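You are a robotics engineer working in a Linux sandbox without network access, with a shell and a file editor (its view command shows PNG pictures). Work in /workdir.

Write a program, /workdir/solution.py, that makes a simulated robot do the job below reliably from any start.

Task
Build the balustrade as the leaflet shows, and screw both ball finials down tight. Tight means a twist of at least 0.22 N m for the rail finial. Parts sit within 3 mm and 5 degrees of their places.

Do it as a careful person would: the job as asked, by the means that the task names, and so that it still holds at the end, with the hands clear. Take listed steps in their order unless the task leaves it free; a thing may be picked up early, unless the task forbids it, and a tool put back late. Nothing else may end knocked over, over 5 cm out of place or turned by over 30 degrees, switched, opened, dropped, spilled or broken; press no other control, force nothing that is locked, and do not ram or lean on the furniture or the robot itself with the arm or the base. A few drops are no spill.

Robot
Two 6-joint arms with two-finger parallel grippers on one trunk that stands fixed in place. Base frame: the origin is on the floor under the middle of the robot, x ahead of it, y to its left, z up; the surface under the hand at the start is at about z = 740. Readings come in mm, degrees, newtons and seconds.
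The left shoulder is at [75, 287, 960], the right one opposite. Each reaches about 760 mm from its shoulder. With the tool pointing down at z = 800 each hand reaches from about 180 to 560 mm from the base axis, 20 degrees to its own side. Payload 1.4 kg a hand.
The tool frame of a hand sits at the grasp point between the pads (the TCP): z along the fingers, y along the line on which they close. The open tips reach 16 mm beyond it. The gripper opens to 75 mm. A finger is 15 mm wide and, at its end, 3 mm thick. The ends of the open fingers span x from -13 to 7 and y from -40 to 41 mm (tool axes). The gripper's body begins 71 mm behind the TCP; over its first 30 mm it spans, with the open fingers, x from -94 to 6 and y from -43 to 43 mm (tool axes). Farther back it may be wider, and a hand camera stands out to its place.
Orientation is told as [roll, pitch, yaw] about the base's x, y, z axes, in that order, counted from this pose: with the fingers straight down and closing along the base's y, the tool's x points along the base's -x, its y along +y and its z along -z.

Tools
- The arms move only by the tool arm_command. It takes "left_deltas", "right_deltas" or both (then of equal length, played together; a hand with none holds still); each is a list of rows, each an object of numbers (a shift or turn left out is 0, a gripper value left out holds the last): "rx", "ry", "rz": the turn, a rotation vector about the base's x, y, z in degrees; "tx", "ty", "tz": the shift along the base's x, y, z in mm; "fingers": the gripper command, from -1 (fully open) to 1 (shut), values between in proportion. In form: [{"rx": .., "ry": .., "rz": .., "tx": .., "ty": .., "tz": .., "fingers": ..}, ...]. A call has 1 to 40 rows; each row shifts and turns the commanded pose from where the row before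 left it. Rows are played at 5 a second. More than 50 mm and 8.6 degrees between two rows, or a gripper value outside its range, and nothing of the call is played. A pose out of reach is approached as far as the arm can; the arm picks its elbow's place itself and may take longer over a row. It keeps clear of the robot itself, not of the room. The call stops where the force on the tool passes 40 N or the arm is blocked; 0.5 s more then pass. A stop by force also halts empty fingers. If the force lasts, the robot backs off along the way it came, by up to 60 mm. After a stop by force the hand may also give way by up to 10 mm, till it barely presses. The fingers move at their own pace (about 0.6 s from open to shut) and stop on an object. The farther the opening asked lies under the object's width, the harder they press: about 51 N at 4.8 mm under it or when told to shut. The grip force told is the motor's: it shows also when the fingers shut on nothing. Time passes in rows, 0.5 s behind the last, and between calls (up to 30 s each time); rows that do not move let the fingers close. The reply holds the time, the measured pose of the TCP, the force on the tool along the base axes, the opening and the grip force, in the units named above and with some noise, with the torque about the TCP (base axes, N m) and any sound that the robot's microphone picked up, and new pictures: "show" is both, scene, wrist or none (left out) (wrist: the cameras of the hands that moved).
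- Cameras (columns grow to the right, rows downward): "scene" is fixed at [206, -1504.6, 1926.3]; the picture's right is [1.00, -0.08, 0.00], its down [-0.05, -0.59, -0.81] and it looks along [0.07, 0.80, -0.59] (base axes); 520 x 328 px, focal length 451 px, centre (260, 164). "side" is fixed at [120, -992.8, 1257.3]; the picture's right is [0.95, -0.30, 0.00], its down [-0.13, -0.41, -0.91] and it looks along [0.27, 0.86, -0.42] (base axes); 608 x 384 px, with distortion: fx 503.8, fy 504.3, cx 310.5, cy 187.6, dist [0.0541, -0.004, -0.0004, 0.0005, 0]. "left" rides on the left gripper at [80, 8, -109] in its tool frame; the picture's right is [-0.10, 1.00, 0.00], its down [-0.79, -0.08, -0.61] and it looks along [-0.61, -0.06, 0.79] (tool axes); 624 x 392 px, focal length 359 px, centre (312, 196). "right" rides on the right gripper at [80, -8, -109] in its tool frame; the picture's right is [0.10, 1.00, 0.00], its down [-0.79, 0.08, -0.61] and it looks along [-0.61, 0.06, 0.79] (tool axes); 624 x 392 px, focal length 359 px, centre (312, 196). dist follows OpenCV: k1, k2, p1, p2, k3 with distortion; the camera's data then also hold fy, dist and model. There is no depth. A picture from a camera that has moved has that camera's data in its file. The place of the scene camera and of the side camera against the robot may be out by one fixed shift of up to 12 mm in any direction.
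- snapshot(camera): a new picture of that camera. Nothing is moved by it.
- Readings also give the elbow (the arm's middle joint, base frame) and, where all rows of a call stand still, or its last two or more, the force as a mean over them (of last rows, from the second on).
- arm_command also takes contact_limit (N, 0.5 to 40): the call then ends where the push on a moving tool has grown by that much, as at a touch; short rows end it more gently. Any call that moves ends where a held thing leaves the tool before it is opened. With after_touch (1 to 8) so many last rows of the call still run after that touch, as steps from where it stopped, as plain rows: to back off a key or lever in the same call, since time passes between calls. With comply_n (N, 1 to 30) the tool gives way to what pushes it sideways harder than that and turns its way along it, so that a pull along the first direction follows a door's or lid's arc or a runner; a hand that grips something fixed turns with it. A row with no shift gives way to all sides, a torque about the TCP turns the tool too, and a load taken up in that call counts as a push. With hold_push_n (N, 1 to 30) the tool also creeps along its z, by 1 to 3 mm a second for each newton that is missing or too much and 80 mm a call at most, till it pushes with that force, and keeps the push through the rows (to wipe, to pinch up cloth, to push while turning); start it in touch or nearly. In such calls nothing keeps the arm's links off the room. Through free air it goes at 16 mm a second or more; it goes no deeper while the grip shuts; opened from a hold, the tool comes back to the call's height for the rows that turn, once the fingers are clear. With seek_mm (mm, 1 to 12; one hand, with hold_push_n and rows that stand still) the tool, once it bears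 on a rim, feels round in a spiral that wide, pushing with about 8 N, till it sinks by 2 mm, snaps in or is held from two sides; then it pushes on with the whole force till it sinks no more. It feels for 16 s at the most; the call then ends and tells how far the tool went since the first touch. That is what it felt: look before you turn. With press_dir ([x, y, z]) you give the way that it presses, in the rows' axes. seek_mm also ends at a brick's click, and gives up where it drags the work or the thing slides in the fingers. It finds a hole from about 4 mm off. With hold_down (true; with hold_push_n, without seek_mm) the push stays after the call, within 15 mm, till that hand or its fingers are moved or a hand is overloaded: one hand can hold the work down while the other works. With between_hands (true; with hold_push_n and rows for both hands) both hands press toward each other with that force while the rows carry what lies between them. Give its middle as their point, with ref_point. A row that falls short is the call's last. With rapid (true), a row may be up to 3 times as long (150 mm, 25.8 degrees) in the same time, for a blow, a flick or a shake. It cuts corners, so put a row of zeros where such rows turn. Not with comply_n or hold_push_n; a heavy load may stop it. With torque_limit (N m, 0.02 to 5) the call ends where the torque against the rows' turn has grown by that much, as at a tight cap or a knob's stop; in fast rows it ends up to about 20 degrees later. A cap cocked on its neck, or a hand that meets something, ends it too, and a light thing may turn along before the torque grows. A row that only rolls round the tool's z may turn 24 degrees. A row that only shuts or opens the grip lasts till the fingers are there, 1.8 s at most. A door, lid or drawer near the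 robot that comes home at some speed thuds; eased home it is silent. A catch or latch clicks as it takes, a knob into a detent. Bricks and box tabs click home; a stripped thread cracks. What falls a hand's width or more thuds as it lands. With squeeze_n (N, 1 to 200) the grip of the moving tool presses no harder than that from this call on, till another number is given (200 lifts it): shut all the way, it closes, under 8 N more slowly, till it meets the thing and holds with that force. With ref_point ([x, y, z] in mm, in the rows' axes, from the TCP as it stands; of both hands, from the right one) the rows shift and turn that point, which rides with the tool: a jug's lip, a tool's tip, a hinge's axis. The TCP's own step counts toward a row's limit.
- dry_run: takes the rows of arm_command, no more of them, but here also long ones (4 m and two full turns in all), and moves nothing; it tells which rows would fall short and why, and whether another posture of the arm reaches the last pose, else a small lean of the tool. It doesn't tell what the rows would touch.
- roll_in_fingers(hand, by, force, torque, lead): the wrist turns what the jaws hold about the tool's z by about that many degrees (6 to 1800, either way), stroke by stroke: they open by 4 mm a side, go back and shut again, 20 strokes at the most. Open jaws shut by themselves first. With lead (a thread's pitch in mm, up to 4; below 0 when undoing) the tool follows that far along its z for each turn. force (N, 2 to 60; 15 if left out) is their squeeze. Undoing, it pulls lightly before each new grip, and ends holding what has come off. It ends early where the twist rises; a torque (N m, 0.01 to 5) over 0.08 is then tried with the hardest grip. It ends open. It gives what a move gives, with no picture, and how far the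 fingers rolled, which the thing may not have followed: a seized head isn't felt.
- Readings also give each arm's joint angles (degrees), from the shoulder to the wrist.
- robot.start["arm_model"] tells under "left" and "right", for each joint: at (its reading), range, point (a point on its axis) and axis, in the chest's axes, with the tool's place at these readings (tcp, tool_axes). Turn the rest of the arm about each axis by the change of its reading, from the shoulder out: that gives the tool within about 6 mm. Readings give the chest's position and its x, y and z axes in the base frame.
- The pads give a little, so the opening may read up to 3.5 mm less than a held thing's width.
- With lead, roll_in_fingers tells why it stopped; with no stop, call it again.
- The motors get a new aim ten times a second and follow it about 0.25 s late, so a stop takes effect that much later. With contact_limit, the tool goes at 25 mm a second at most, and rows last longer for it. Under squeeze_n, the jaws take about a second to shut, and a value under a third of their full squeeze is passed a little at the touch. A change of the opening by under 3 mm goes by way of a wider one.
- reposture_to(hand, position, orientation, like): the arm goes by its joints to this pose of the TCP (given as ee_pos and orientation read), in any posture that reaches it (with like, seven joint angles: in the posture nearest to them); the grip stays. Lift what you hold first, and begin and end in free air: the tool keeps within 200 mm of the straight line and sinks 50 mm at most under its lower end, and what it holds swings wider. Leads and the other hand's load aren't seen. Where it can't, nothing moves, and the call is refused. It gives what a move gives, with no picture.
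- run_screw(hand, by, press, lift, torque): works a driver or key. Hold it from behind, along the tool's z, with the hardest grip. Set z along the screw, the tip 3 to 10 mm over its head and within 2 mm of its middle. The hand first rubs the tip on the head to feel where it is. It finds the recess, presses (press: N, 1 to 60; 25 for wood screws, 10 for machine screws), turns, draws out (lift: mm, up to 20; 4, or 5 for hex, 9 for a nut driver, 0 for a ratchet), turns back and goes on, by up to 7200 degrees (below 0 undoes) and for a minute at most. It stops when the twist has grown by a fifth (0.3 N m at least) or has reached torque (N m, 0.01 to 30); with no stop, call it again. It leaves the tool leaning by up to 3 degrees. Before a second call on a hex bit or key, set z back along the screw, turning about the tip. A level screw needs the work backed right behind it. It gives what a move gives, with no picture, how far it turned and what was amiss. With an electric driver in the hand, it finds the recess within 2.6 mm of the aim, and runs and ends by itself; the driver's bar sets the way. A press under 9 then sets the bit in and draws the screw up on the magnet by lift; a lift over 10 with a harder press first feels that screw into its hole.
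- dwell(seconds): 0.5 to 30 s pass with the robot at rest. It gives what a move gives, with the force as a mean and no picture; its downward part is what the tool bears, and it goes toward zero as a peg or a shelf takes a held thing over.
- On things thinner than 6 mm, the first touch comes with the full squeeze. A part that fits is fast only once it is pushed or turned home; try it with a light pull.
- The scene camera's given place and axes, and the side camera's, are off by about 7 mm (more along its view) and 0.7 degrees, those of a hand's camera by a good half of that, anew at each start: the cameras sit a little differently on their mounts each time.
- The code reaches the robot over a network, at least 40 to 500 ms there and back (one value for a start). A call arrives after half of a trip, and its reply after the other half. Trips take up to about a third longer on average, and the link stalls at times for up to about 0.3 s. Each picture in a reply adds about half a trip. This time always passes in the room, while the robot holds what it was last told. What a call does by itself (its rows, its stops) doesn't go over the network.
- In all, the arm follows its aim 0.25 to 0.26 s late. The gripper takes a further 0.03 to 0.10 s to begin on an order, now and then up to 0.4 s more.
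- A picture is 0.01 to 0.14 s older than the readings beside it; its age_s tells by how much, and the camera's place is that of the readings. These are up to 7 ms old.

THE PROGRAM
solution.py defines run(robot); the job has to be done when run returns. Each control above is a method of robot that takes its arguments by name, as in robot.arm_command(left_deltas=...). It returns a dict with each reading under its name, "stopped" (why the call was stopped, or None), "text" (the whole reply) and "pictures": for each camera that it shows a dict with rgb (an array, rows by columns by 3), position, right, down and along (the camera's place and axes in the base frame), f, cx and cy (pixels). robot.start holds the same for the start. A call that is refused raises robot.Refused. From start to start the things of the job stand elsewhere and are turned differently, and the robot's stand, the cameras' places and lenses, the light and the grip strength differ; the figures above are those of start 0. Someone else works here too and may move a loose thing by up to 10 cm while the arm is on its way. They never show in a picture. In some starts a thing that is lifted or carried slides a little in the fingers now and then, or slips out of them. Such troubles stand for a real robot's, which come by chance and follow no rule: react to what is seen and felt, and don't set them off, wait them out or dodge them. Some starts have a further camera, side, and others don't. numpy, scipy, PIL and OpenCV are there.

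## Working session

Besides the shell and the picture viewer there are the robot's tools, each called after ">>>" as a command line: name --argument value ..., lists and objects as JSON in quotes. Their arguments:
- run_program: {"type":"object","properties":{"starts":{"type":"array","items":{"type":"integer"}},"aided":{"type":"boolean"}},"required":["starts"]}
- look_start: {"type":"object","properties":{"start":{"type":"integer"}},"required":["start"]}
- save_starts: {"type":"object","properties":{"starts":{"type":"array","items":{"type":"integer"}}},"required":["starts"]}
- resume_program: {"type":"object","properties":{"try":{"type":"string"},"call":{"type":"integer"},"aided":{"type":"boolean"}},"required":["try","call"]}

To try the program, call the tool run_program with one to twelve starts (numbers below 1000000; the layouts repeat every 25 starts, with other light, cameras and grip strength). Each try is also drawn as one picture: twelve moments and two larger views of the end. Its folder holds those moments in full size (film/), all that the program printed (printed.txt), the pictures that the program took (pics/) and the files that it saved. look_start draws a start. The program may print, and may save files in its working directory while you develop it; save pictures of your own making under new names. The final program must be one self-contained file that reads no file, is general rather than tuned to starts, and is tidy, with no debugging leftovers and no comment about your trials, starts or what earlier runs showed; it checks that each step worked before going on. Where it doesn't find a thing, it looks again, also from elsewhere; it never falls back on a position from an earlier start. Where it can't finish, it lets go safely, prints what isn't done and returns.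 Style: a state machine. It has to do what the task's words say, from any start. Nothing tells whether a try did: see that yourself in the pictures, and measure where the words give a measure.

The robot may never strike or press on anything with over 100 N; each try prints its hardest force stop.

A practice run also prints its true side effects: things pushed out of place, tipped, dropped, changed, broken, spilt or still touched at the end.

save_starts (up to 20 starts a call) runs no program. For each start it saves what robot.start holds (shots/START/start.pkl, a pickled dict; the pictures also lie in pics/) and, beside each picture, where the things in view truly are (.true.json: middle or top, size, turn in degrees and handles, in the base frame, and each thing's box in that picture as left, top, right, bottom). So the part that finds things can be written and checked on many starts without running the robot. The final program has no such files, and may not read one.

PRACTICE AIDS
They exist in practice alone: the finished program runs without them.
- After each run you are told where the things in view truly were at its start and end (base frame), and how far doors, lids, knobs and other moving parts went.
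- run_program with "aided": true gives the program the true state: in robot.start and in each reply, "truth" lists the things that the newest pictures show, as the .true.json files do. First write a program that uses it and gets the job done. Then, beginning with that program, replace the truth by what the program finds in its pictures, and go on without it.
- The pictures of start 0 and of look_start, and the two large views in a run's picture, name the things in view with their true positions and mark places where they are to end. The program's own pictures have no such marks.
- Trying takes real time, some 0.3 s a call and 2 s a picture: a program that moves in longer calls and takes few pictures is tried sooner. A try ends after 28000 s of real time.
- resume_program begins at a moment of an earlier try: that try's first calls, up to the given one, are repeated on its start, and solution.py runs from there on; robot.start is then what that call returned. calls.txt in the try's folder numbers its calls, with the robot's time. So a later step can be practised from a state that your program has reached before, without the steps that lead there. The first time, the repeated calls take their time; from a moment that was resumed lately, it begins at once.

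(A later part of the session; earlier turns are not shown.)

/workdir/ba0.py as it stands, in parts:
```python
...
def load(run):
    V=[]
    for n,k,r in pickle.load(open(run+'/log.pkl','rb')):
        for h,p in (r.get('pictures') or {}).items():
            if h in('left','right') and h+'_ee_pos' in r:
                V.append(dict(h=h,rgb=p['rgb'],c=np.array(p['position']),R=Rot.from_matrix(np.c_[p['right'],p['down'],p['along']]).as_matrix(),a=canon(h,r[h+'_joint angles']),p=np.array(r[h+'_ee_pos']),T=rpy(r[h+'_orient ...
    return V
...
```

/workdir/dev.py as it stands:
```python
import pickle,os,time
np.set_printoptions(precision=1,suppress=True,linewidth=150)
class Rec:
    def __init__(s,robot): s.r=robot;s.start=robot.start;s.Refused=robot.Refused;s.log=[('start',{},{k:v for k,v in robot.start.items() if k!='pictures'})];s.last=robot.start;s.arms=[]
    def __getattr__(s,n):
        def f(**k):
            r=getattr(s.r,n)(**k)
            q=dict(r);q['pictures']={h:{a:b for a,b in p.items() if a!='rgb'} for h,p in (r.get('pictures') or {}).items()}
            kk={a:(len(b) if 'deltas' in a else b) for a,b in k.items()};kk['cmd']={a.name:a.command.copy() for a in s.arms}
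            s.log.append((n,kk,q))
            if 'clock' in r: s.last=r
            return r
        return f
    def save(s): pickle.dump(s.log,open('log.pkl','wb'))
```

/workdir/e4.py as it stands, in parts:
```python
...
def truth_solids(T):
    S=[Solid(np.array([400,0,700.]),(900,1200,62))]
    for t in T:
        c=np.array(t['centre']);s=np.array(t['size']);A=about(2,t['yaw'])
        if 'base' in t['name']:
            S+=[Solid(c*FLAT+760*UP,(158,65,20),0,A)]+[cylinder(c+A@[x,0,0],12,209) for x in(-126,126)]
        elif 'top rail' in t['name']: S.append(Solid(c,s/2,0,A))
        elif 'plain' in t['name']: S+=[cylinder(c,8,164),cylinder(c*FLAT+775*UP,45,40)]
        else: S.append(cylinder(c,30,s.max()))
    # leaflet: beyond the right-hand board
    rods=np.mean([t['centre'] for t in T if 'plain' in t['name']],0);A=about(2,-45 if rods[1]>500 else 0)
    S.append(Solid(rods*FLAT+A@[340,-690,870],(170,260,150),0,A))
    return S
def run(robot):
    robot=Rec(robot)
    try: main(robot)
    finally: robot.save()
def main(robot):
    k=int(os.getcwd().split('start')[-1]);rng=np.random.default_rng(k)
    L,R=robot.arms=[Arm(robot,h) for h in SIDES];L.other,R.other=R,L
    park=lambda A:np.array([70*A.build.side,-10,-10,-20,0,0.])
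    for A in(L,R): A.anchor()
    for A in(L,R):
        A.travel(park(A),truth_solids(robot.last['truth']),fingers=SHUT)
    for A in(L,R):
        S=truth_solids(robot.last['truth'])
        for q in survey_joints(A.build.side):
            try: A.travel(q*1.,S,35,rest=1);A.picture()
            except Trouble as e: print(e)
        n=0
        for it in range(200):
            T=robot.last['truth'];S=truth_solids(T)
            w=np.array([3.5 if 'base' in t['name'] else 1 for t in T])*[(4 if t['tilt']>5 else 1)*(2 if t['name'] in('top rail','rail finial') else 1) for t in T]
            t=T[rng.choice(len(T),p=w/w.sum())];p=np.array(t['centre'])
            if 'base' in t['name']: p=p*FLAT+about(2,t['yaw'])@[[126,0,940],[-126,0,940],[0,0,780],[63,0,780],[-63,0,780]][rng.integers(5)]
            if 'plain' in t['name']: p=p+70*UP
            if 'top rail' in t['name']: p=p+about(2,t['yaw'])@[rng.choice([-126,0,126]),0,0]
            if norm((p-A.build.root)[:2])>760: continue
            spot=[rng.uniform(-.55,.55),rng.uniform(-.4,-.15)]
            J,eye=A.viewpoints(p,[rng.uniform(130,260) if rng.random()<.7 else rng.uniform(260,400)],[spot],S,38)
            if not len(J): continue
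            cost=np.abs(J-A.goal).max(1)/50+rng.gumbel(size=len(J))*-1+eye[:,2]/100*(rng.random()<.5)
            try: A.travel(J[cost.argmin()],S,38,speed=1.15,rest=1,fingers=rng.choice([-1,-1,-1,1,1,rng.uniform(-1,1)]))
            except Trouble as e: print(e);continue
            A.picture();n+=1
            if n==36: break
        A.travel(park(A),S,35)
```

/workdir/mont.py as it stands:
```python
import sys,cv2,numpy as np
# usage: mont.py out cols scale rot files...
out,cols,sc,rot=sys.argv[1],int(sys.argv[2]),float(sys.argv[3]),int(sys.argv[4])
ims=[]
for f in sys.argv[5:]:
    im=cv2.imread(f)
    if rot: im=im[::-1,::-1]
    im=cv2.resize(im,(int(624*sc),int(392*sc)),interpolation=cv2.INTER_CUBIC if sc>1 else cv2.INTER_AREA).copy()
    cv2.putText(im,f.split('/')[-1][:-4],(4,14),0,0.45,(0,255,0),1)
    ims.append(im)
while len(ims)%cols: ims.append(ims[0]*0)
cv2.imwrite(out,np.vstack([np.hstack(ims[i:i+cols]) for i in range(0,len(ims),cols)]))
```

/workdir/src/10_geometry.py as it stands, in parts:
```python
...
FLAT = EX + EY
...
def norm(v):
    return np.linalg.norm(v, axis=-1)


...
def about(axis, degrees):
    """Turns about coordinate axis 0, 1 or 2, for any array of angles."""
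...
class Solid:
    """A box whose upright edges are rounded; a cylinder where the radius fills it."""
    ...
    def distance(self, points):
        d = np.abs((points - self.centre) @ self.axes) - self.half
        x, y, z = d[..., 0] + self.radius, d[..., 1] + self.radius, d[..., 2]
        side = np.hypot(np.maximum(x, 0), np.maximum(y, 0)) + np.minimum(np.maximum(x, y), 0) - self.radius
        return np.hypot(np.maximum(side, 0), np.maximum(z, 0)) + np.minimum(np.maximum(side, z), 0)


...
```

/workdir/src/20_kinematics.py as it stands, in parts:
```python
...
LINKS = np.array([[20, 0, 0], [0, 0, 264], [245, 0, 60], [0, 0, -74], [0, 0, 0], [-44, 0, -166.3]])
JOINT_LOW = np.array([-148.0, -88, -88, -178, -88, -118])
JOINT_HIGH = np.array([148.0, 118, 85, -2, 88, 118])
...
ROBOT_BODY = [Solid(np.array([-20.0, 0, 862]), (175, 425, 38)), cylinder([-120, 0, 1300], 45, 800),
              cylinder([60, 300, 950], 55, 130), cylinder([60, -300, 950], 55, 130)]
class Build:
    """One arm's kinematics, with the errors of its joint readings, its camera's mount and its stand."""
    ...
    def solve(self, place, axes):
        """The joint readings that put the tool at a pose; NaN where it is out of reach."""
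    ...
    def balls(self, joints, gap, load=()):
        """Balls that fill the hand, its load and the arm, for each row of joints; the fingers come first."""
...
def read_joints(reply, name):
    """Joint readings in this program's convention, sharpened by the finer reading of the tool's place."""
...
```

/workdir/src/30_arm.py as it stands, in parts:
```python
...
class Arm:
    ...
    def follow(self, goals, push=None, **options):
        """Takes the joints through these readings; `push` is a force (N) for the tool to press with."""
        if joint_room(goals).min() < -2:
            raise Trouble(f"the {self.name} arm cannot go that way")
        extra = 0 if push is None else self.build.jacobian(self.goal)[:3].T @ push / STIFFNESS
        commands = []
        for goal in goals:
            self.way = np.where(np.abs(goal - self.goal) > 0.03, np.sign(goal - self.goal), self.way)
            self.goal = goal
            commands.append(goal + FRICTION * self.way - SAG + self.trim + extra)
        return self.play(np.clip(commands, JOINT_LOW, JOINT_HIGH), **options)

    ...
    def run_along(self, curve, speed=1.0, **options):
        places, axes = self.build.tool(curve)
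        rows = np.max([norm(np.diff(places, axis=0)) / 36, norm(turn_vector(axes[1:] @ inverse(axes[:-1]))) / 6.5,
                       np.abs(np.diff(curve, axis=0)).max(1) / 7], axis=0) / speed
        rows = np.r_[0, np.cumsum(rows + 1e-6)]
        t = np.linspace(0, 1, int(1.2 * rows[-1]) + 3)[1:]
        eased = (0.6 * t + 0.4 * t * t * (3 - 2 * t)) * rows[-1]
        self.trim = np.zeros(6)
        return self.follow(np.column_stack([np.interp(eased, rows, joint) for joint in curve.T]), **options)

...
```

```bash
cd /workdir; grep -n "stop" runs/009_start0/calls.txt | head; python3 - <<'E'
import pickle,numpy as np
np.set_printoptions(precision=1,suppress=True,linewidth=170)
import sys
exec(open('src/10_geometry.py').read()+open('src/20_kinematics.py').read())
L=pickle.load(open('runs/009_start0/log.pkl','rb'))
prev=None
for i,(n,k,r) in enumerate(L):
    if 'left_ee_pos' not in r: continue
    c=[t['centre'] for t in r['truth'] if 'plain' in t['name']]
    if r.get('stopped') or c!=prev:
        print(i,n,{a:b for a,b in k.items() if a!='cmd'},r.get('stopped'),c[:1],r['left_ee_pos'],r['left_orientation'],r['left_ft_force'],read_joints(r,'left'),list(r.get('pictures',{})))
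    prev=c
print(sum(len(r.get('pictures',{})) for n,k,r in L))
E
ls runs/009_start0/pics | wc -l
```

```text
0 start {} None [[454.0, 360.0, 837.0]] [252.9, 103.9, 1011.0] [-0.3, -0.4, -0.6] [-0.3, 0.0, -0.4] [-39.7   7.6  -0.7  -7.5   0.   39.1] []
6 arm_command {'left_deltas': 1, 'show': 'wrist'} None [[459.0, 300.0, 837.0]] [371.3, 122.9, 1021.7] [-10.2, 29.0, 71.1] [-0.4, 0.6, 1.0] [ -9.9  10.    4.5 -21.1 -29.9  85.4] ['left']
8 arm_command {'left_deltas': 1, 'show': 'wrist'} None [[454.0, 360.0, 837.0]] [389.8, 299.5, 1021.7] [6.4, 39.8, 130.9] [3.2, 1.9, 0.6] [ 24.9   0.3  20.2 -25.6 -39.9 105.5] ['left']
16 arm_command {'left_deltas': 1, 'show': 'wrist'} None [[459.0, 300.0, 837.0]] [509.2, 261.4, 1032.4] [14.7, 3.6, -114.9] [-3.2, 0.8, -2.0] [ -10.2   24.7  -25.2  -14.7   -0.3 -105.2] ['left']
18 arm_command {'left_deltas': 1, 'show': 'wrist'} None [[454.0, 360.0, 837.0]] [395.7, 524.1, 1027.3] [-1.8, 20.2, -86.1] [4.2, 0.9, 1.1] [  19.9   21.1  -15.5   -9.6   19.9 -106.5] ['left']
20 arm_command {'left_deltas': 1, 'show': 'wrist'} None [[459.0, 300.0, 837.0]] [385.9, 566.1, 1033.8] [9.6, 38.8, -56.1] [-5.0, -1.1, -1.9] [ 19.9  29.6 -20.1 -10.4  39.7 -79.7] ['left']
22 arm_command {'left_deltas': 1, 'show': 'wrist'} None [[454.0, 360.0, 837.0]] [201.5, 434.8, 1017.4] [4.8, -3.6, 40.2] [2.1, 1.3, 2.7] [39.7 -9.8 14.6 -8.4  4.8  0.6] ['left']
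24 arm_command {'left_deltas': 1, 'show': 'wrist'} None [[459.0, 300.0, 837.0]] [512.6, -196.5, 879.1] [1.8, -52.7, -67.7] [-6.3, 6.0, -0.7] [-44.5  66.5 -51.9 -65.5 -16.5 -14.4] ['left']
25 arm_command {'left_deltas': 23} stopped in row 9 (left hand): the force on the tool passed its limit at 40 N (the readings are from after the stop); the commanded pose is now the measured one [[459.0, 300.0, 837.0]] [511.2, -245.7, 929.7] [28.8, -63.2, -109.3] [-2.1, 2.2, -0.8] [-45.2  69.3 -59.  -73.3 -29.5 -27.8] []
32 arm_command {'left_deltas': 1, 'show': 'wrist'} None [[447.0, 363.0, 837.0]] [410.9, 375.6, 845.8] [-5.5, 8.1, 51.5] [1.3, 0.0, 11.4] [ 19.9  36.2  -0.1 -32.1  -8.9  31.7] ['left']
33 arm_command {'left_deltas': 18} None [[437.0, 374.0, 837.0]] [310.8, 263.6, 1027.9] [0.4, -31.5, -25.6] [2.0, 0.4, 1.9] [ -4.5 -21.7  23.6 -31.9 -10.4 -18.1] []
36 arm_command {'left_deltas': 1, 'show': 'wrist'} None [[451.0, 309.0, 837.0]] [267.4, -108.1, 888.0] [2.0, -40.6, -125.9] [-0.6, -0.5, 1.1] [-54.4  31.8  -1.7 -47.5 -37.3 -64.8] ['left']
42 arm_command {'left_deltas': 1, 'show': 'wrist'} None [[437.0, 374.0, 837.0]] [299.6, 297.8, 910.6] [0.3, -20.7, -37.5] [3.4, -1.7, 0.4] [  2.  -13.   41.6 -45.  -12.8 -37.5] ['left']
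48 arm_command {'left_deltas': 1, 'show': 'wrist'} None [[451.0, 309.0, 837.0]] [501.5, -31.8, 827.7] [0.4, -20.0, -10.0] [-1.1, 1.5, 0.3] [-37.8  67.9 -56.4 -29.1   9.5  26.4] ['left']
55 arm_command {'left_deltas': 40} stopped in row 40 (left hand): the arm was blocked; the commanded pose is now the measured one [[451.0, 309.0, 837.0]] [262.5, -230.5, 1034.8] [12.6, -45.7, -127.6] [-1.6, 4.4, -1.9] [-62.8  52.6 -67.  -21.5 -32.7 -48.6] []
72 arm_command {'left_deltas': 1, 'show': 'wrist'} None [[442.0, 374.0, 837.0]] [460.0, 214.1, 960.6] [0.2, -30.0, 67.8] [4.1, -2.2, 0.4] [-18.4  29.5 -18.2 -13.2  29.9  85.8] ['left']
74 arm_command {'left_deltas': 1, 'show': 'wrist'} None [[451.0, 309.0, 837.0]] [192.2, -69.0, 1053.8] [-0.8, -50.9, -41.6] [1.2, -2.9, 1.4] [-79.1  -3.8  12.6 -53.5  27.4  25.6] ['left']
90 arm_command {'left_deltas': 1, 'show': 'wrist'} None [[442.0, 374.0, 837.0]] [139.5, -77.6, 955.8] [0.4, -19.1, 10.0] [1.4, -4.6, 0.8] [-80.   25.9 -12.9 -12.5  19.1  90.2] ['left']
98 arm_command {'left_deltas': 1, 'show': 'wrist'} None [[451.0, 309.0, 837.0]] [359.2, -39.6, 1028.9] [-1.0, -41.0, -16.9] [-1.4, 3.3, -2.3] [-54.1  16.6  -9.9 -41.9  22.5  29.6] ['left']
119 arm_command {'right_deltas': 1, 'show': 'wrist'} None [[442.0, 374.0, 837.0]] [164.6, 585.6, 1156.2] [0.0, -41.3, 69.4] [0.8, 0.9, 1.0] [ 70.  -10.3 -11.3 -19.7  -0.4  -0.5] ['right']
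125 arm_command {'right_deltas': 1, 'show': 'wrist'} None [[451.0, 309.0, 837.0]] [164.3, 585.2, 1156.0] [0.0, -41.2, 69.4] [0.4, -0.2, 0.2] [ 70.1 -10.4 -11.2 -19.7  -0.5  -0.5] ['right']
129 arm_command {'right_deltas': 1, 'show': 'wrist'} None [[442.0, 374.0, 837.0]] [164.1, 584.6, 1155.9] [0.0, -41.2, 69.4] [0.6, 0.3, 1.4] [ 70.1 -10.4 -11.2 -19.6  -0.5  -0.5] ['right']
131 arm_command {'right_deltas': 1, 'show': 'wrist'} None [[451.0, 309.0, 837.0]] [164.1, 584.4, 1155.8] [0.0, -41.2, 69.4] [1.0, 1.2, 1.3] [ 70.1 -10.5 -11.1 -19.6  -0.5  -0.5] ['right']
139 arm_command {'right_deltas': 1, 'show': 'wrist'} None [[442.0, 374.0, 837.0]] [163.9, 584.1, 1155.8] [0.0, -41.2, 69.4] [0.6, 1.0, 1.4] [ 70.1 -10.5 -11.1 -19.6  -0.5  -0.6] ['right']
141 arm_command {'right_deltas': 1, 'show': 'wrist'} None [[451.0, 309.0, 837.0]] [163.9, 584.1, 1155.8] [0.0, -41.2, 69.3] [0.1, 0.3, -0.2] [ 70.1 -10.5 -11.1 -19.6  -0.5  -0.6] ['right']
145 arm_command {'right_deltas': 1, 'show': 'wrist'} None [[442.0, 374.0, 837.0]] [163.9, 584.0, 1155.8] [0.0, -41.2, 69.3] [0.1, 0.5, 0.3] [ 70.1 -10.6 -11.1 -19.5  -0.5  -0.6] ['right']
149 arm_command {'right_deltas': 1, 'show': 'wrist'} None [[451.0, 309.0, 837.0]] [163.8, 583.9, 1155.8] [0.0, -41.2, 69.3] [1.1, 1.6, 0.3] [ 70.1 -10.6 -11.1 -19.5  -0.6  -0.6] ['right']
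153 arm_command {'right_deltas': 1, 'show': 'wrist'} None [[442.0, 374.0, 837.0]] [163.8, 583.8, 1155.8] [0.0, -41.2, 69.3] [1.2, 0.4, 1.0] [ 70.1 -10.6 -11.  -19.5  -0.6  -0.6] ['right']
155 arm_command {'right_deltas': 1, 'show': 'wrist'} None [[451.0, 309.0, 837.0]] [163.8, 583.7, 1155.8] [0.0, -41.2, 69.3] [-0.2, 0.5, 0.5] [ 70.1 -10.6 -11.  -19.5  -0.6  -0.6] ['right']
159 arm_command {'right_deltas': 1, 'show': 'wrist'} None [[442.0, 374.0, 837.0]] [163.7, 583.5, 1155.9] [0.0, -41.2, 69.3] [1.0, 0.1, 0.8] [ 70.1 -10.6 -11.  -19.5  -0.6  -0.6] ['right']
163 arm_command {'right_deltas': 1, 'show': 'wrist'} None [[451.0, 309.0, 837.0]] [163.7, 583.4, 1155.9] [-0.1, -41.2, 69.3] [0.2, 0.4, 1.1] [ 70.1 -10.7 -11.  -19.5  -0.6  -0.6] ['right']
165 arm_command {'right_deltas': 1, 'show': 'wrist'} None [[442.0, 374.0, 837.0]] [163.7, 583.4, 1156.0] [-0.1, -41.2, 69.3] [1.3, 1.9, 0.4] [ 70.1 -10.7 -11.  -19.5  -0.6  -0.6] ['right']
175 arm_command {'right_deltas': 1, 'show': 'wrist'} None [[451.0, 309.0, 837.0]] [163.6, 583.2, 1156.0] [-0.1, -41.2, 69.3] [0.3, -0.4, 0.5] [ 70.2 -10.7 -11.  -19.4  -0.6  -0.7] ['right']
181 arm_command {'right_deltas': 1, 'show': 'wrist'} None [[442.0, 374.0, 837.0]] [163.6, 583.1, 1156.0] [-0.1, -41.2, 69.3] [0.4, -0.7, 0.2] [ 70.2 -10.7 -11.  -19.4  -0.7  -0.7] ['right']
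185 arm_command {'right_deltas': 1, 'show': 'wrist'} None [[451.0, 309.0, 837.0]] [163.6, 583.0, 1156.0] [-0.1, -41.2, 69.2] [0.5, 0.0, 0.0] [ 70.2 -10.7 -11.  -19.4  -0.7  -0.7] ['right']
90
188
```

View /workdir/runs/009_start0/film.png

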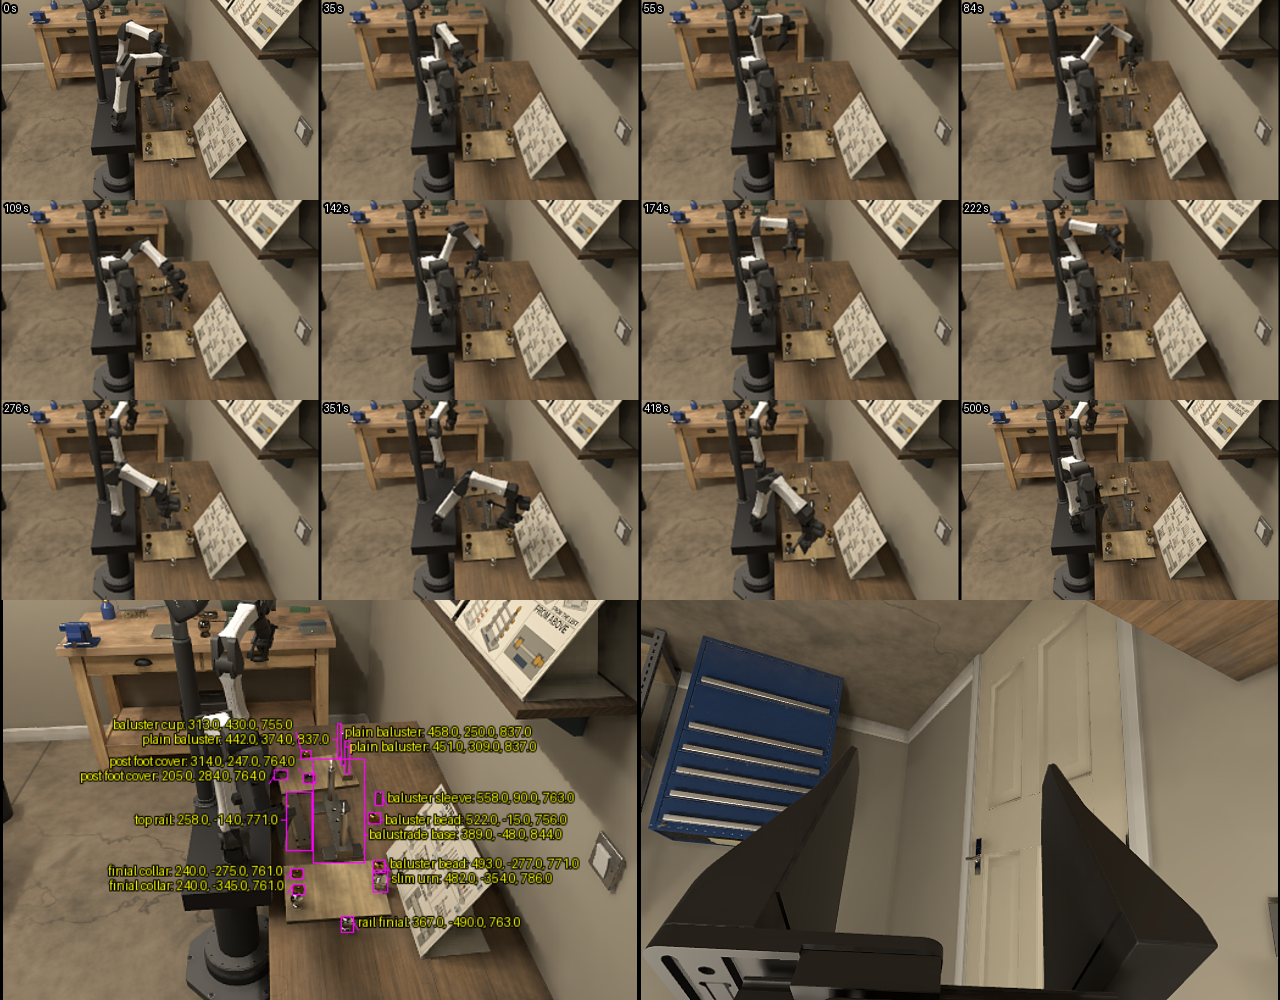

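```bash
cd /workdir; python3 - <<'E'
import pickle,numpy as np
np.set_printoptions(precision=1,suppress=True,linewidth=170)
exec(open('src/10_geometry.py').read()+open('src/20_kinematics.py').read()+open('e4.py').read())
L=pickle.load(open('runs/009_start0/log.pkl','rb'))
T=L[0][2]['truth'];S=truth_solids(T)
B=Build(1);BR=Build(-1)
for i in (24,25,26,54,55,56):
    n,k,r=L[i]
    print(i,[t['name'][:8] for t in r['truth']],r['left_ft_force'],r['text'][:200] if r.get('stopped') else '')
    b=B.balls(read_joints(r,'left')[None],r['left_finger_gap'])[0]
    d=np.array([s.distance(b[:,:3])-b[:,3] for s in S+ROBOT_BODY]);j=np.unravel_index(d.argmin(),d.shape);print('  nearest',j,d.min(),b[j[1]],(S+ROBOT_BODY)[j[0]].centre,len(b))
    c=BR.balls(read_joints(r,'right')[None],0)[0];d=norm(b[:,None,:3]-c[:,:3])-b[:,None,3]-c[:,3];print('  other',d.min(),r['right_ee_pos'],read_joints(r,'right'),k['cmd']['left'],read_joints(r,'left'))
E
sed -n 1,8p runs/009_start0/calls.txt; ls runs/009_start0/pics | head -12
```

```text
24 ['balustra', 'post foo', 'post foo', 'plain ba', 'plain ba', 'baluster', 'baluster', 'baluster', 'baluster', 'baluster', 'slim urn', 'top rail', 'finial c', 'finial c', 'rail fin', 'rail fin'] [-6.3, 6.0, -0.7] 
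  nearest (np.int64(2), np.int64(66)) 39.15769684727586 [ 455.3 -153.3  918.6   12. ] [ 395.6 -173.8  844. ] 88
  other 370.8006565104877 [158.9, -587.1, 1153.7] [-70.2 -10.5 -10.5 -20.   -1.2   0.5] [-44.6  69.1 -55.2 -64.8 -17.4 -15.1] [-44.5  66.5 -51.9 -65.5 -16.5 -14.4]
25 ['balustra', 'post foo', 'post foo', 'plain ba', 'plain ba', 'baluster', 'baluster', 'baluster', 'baluster', 'baluster', 'slim urn', 'top rail', 'finial c', 'finial c', 'rail fin', 'rail fin'] [-2.1, 2.2, -0.8] clock: 66.3
left_ee_pos: [511.2, -245.7, 929.7]
left_orientation: [28.8, -63.2, -109.3]
left_ft_force: [-2.1, 2.2, -0.8]
left_moment: [0.0, -0.01, -0.05]
left_finger_gap: 0.0
left_finger_force: 0.1
le
  nearest (np.int64(2), np.int64(66)) 42.22154285414216 [ 461.6 -179.4  945.7   12. ] [ 395.6 -173.8  844. ] 88
  other 366.4995132012798 [159.0, -587.1, 1153.7] [-70.2 -10.5 -10.5 -20.   -1.2   0.5] [-44.6  69.1 -55.2 -64.8 -17.4 -15.1] [-45.2  69.3 -59.  -73.3 -29.5 -27.8]
26 ['balustra', 'post foo', 'post foo', 'plain ba', 'plain ba', 'baluster', 'baluster', 'baluster', 'baluster', 'baluster', 'slim urn', 'top rail', 'finial c', 'finial c', 'rail fin', 'rail fin'] [7.0, -5.6, 0.1] 
  nearest (np.int64(2), np.int64(62)) 40.25419991216248 [ 458.5 -187.   938.    12. ] [ 395.6 -173.8  844. ] 88
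  other 372.92763145573423 [158.9, -587.1, 1153.7] [-70.3 -10.5 -10.5 -20.   -1.2   0.5] [-45.2  69.3 -59.  -73.3 -29.5 -27.8] [-45.2  71.6 -59.1 -72.5 -29.1 -27.4]
54 ['balustra', 'post foo', 'post foo', 'plain ba', 'plain ba', 'baluster', 'baluster', 'baluster', 'baluster', 'baluster', 'slim urn', 'top rail', 'finial c', 'finial c', 'rail fin', 'rail fin'] [1.8, 0.4, 1.0] 
  nearest (np.int64(4), np.int64(26)) 27.645754799937738 [308.1 296.2 806.9   2.5] [319. 243. 764.] 88
  other 556.5239115129493 [158.8, -587.1, 1153.5] [-70.3 -10.5 -10.5 -20.1  -1.2   0.5] [ 23.1  23.2  34.5 -42.1 -14.   37.7] [ 22.7  22.2  34.5 -41.6 -12.9  38.3]
55 ['balustra', 'post foo', 'post foo', 'plain ba', 'plain ba', 'baluster', 'baluster', 'baluster', 'baluster', 'baluster', 'slim urn', 'top rail', 'finial c', 'finial c', 'rail fin', 'rail fin'] [-1.6, 4.4, -1.9] clock: 153.9
left_ee_pos: [262.5, -230.5, 1034.8]
left_orientation: [12.6, -45.7, -127.6]
left_ft_force: [-1.6, 4.4, -1.9]
left_moment: [-0.07, -0.04, 0.01]
left_finger_gap: 75.0
left_finger_force: 0.
  nearest (np.int64(2), np.int64(79)) 108.50719835091476 [ 337.  -101.9 1049.8   21. ] [ 395.6 -173.8  844. ] 88
  other 140.5652456900481 [158.8, -587.1, 1153.5] [-70.3 -10.5 -10.5 -20.1  -1.2   0.5] [ 23.1  23.2  34.5 -42.1 -14.   37.7] [-62.8  52.6 -67.  -21.5 -32.7 -48.6]
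56 ['balustra', 'post foo', 'post foo', 'plain ba', 'plain ba', 'baluster', 'baluster', 'baluster', 'baluster', 'baluster', 'slim urn', 'top rail', 'finial c', 'finial c', 'rail fin', 'rail fin'] [-0.3, 1.4, -2.7] 
  nearest (np.int64(2), np.int64(79)) 98.31456008209912 [ 335.7  -98.6 1033.1   21. ] [ 395.6 -173.8  844. ] 88
  other 151.95766057640304 [158.8, -587.1, 1153.5] [-70.3 -10.5 -10.5 -20.1  -1.2   0.5] [-62.8  52.6 -67.  -21.5 -32.7 -48.6] [-62.8  53.6 -65.1 -20.7 -32.6 -48.6]
1 0.8 s reposture_to
2 1.6 s reposture_to
3 6.6 s arm_command
4 11.2 s arm_command
5 16.3 s arm_command
6 17.1 s arm_command
7 20.1 s arm_command
8 20.9 s arm_command
000_left.json
000_left.png
000_right.json
000_right.png
000_scene.json
000_scene.png
000_side.json
000_side.png
008_left.json
008_left.png
010_left.json
010_left.png
```

```bash
cd /workdir; python3 - <<'E'
import pickle,numpy as np
L=pickle.load(open('runs/009_start0/log.pkl','rb'))
print(L[55][2]['text'][-900:]); print(L[54][2]['clock'],L[55][2]['clock'])
print([ (i,k['left_deltas'] if 'left_deltas' in k else k.get('right_deltas'), round(r['clock']-L[i-1][2]['clock'],1)) for i,(n,k,r) in enumerate(L) if n=='arm_command' and (k.get('left_deltas',0)>30 or k.get('right_deltas',0)>30)])
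E
ls runs/009_start0/pics/*left.png | sed -n 9,13p; python3 mont.py v/a.png 3 0.65 1 $(ls runs/009_start0/pics/*left.png | sed -n 11,16p)
```

```text
clock: 153.9
left_ee_pos: [262.5, -230.5, 1034.8]
left_orientation: [12.6, -45.7, -127.6]
left_ft_force: [-1.6, 4.4, -1.9]
left_moment: [-0.07, -0.04, 0.01]
left_finger_gap: 75.0
left_finger_force: 0.0
left_joint angles: [62.8, 52.6, 0.0, 23.0, 68.5, 57.3, -48.6]
left_elbow: [165.0, 96.0, 1120.1]
right_ee_pos: [158.8, -587.1, 1153.5]
right_orientation: [-1.6, -41.0, -69.6]
right_ft_force: [-0.1, -1.0, 0.2]
right_moment: [0.01, 0.03, 0.03]
right_finger_gap: 0.0
right_finger_force: 39.3
right_joint angles: [-70.3, -10.5, 0.0, 79.5, 69.9, 91.2, -0.5]
right_elbow: [51.0, -273.9, 1220.0]
left joints allow a turn about the tool's z of: [70.0, 0.0]
chest position: [0.1, -0.0, 960.1]
chest axes: [[1.0, 0.0, 0.0], [0.0, 1.0, 0.0], [0.0, 0.0, 1.0]]
stops so far: 2, the hardest at 40 N
stopped in row 40 (left hand): the arm was blocked; the commanded pose is now the measured one
143.4 153.9
[(11, 35, 7.7), (55, 40, 10.5), (106, 35, 7.6), (190, 31, 7.0)]
runs/009_start0/pics/026_left.png
runs/009_start0/pics/029_left.png
runs/009_start0/pics/032_left.png
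runs/009_start0/pics/037_left.png
runs/009_start0/pics/040_left.png
```

View /workdir/v/a.png

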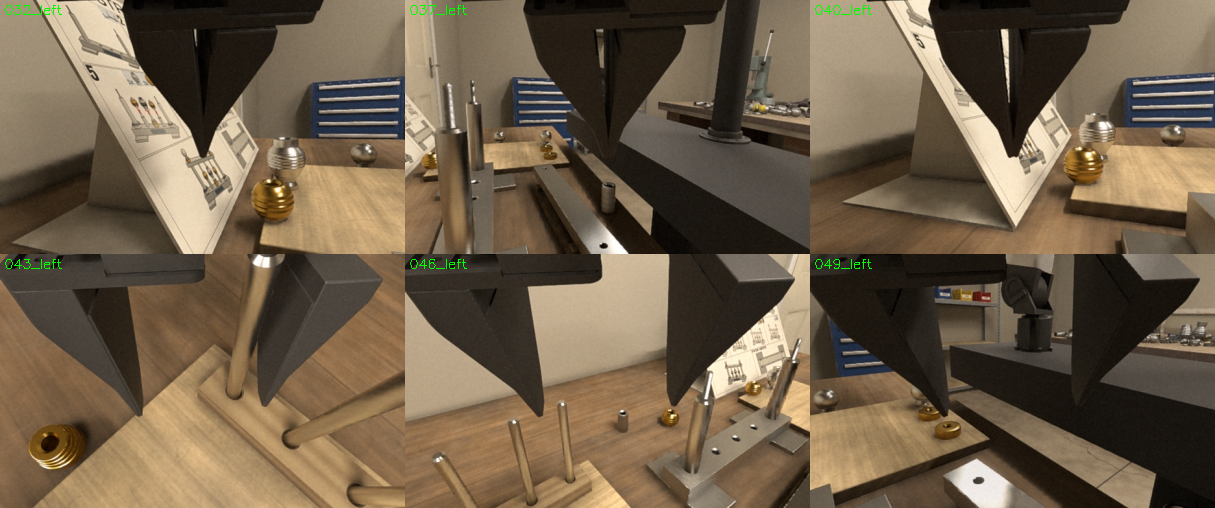

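```bash
cd /workdir; python3 - <<'E'
import cv2,numpy as np
a=cv2.imread('shots/0/pics/000_scene.png');b=cv2.imread('shots/0/pics/000_side.png')
a=cv2.resize(a[100:328,240:520],None,fx=2.5,fy=2.5,interpolation=cv2.INTER_CUBIC);b=cv2.resize(b[80:384,330:608],None,fx=1.875,fy=1.875,interpolation=cv2.INTER_CUBIC)
cv2.imwrite('v/a.png',np.hstack([a,b]))
E
```

```text
(no output)
```

View /workdir/v/a.png

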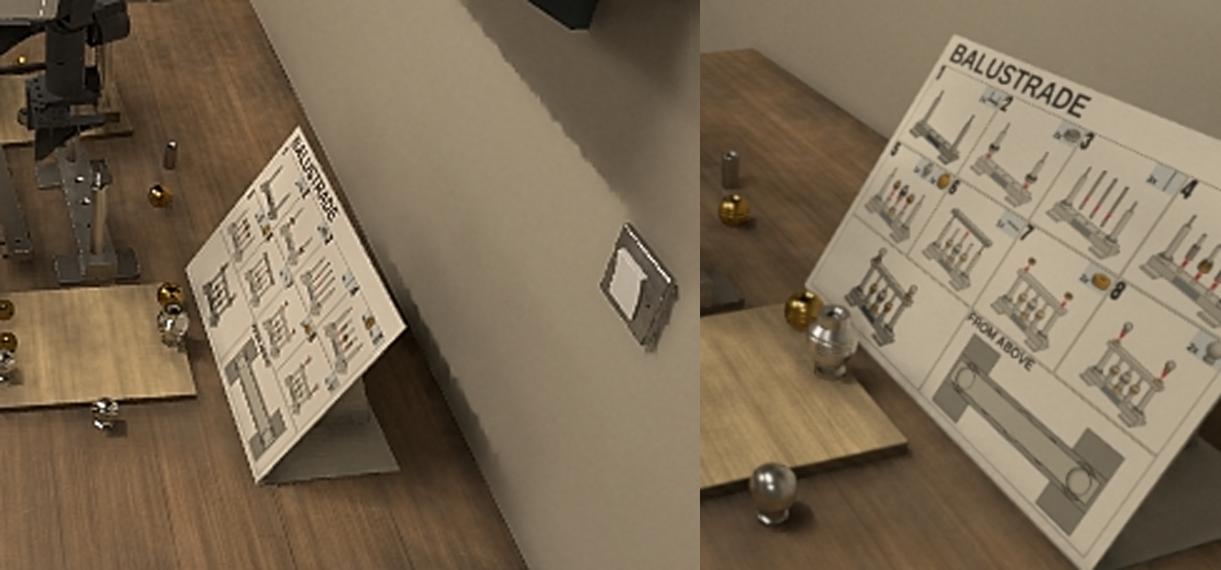

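```bash
cd /workdir; python3 - <<'E'
import pickle,numpy as np
np.set_printoptions(precision=1,suppress=True,linewidth=170)
s=pickle.load(open('shots/0/start.pkl','rb'))['pictures']
def ray(c,u,v):
    p=s[c];d=np.array(p['along'])+np.array(p['right'])*(u-p['cx'])/p['f']+np.array(p['down'])*(v-p['cy'])/p['f'];return np.array(p['position']),d/np.linalg.norm(d)
sc=lambda x,y:ray('scene',240+x/2.5,100+y/2.5);sd=lambda x,y:ray('side',330+(x-700)/1.875,80+y/1.875)
for r in(sc(185,272),sd(806,288),sc(258,484),sd(1085,567),sc(400,470),sc(250,0),sc(525,568)): print(r[0]+r[1]*(740-r[0][2])/r[1][2])
def tri(*R):
    A=sum(np.eye(3)-np.outer(d,d) for o,d in R);b=sum((np.eye(3)-np.outer(d,d))@o for o,d in R);return np.linalg.solve(A,b)
t=tri(sc(299,127),sd(953,35));print(t)
r=sc(406,327);print(r[0]+r[1]*(t[2]-r[0][2])/r[1][2])
E
```

```text
[ 527.6 -209.   740. ]
[ 530.1 -196.   740. ]
[ 547.8 -615.2  740. ]
[ 551.8 -609.6  740. ]
[ 736. -609.  740.]
[831.2 660.3 740. ]
[ 836.5 -761.4  740. ]
[ 673.4 -200.5 1005.4]
[ 691.6 -613.1 1005.4]
```

```bash
cd /workdir; python3 - <<'E'
s=open('src/20_kinematics.py').read()
s=s.replace("JOINT_LOW = np.array([-148.0, -88, -88,","JOINT_LOW = np.array([-148.0, -88, -58,")
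open('src/20_kinematics.py','w').write(s)
s=open('src/30_arm.py').read()
s=s.replace('''axis=0) / speed
''','''axis=0) / speed
        rows *= 1 + np.maximum(-38 - curve[1:, 2], 0) / 14     # a stretched elbow magnifies the force reading
''')
s=s.replace("np.clip(commands, JOINT_LOW, JOINT_HIGH)","np.clip(commands, JOINT_LOW - [0, 0, 6, 0, 0, 0], JOINT_HIGH)")
open('src/30_arm.py','w').write(s)
s=open('e4.py').read()
s=s.replace('''    S.append(Solid(rods*FLAT+A@[340,-690,870],(170,260,150),0,A))
''','''    S.append(Solid(rods*FLAT+A@[185,-706,850],(175,235,35),0,A@about(1,-61)))
    S.append(Solid(rods*FLAT+A@[470,-300,1000],(100,1500,500),0,A))
''')
s=s.replace("def run(robot):",'''KNOWN=[]
def known(robot):
    for t in robot.last['truth']:
        if not any(u['name']==t['name'] and norm(np.array(u['centre'])-t['centre'])<15 for u in KNOWN): KNOWN.append(t)
    return KNOWN
def run(robot):''')
s=s.replace("robot.last['truth'])","known(robot))").replace("T=robot.last['truth']","T=known(robot)").replace("for t in known(robot):\n        if not","for t in robot.last['truth']:\n        if not")
s=s.replace("def main(robot):\n","def main(robot):\n    KNOWN.clear();known(robot)\n").replace("speed=1.15","speed=1.05")
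open('e4.py','w').write(s)
E
cat src/10_geometry.py src/20_kinematics.py src/30_arm.py dev.py e4.py > solution.py; python3 fake.py 1 19; rm -rf runs/008_*
```

```text
1 time 556.7999999999934 cpu 20.919914960861206Traceback (most recent call last):
  File "/workdir/fake.py", line 22, in <module>
    os.makedirs(f'/tmp/start{n}',exist_ok=True);os.chdir(f'/tmp/start{n}');f=Fake(int(n));t=time.time();m.run(f);print(n,'time',f.t,'cpu',time.time()-t)
                                                                                                        ~~~~~^^^
  File "/workdir/solution.py", line 478, in run
    try: main(robot)
         ~~~~^^^^^^^
  File "/workdir/solution.py", line 487, in main
    A.travel(park(A),truth_solids(known(robot)),fingers=SHUT)
    ~~~~~~~~^^^^^^^^^^^^^^^^^^^^^^^^^^^^^^^^^^^^^^^^^^^^^^^^^
  File "/workdir/solution.py", line 414, in travel
    raise Trouble(f"the {self.name} arm finds no clear way")
sol.Trouble: the right arm finds no clear way
```

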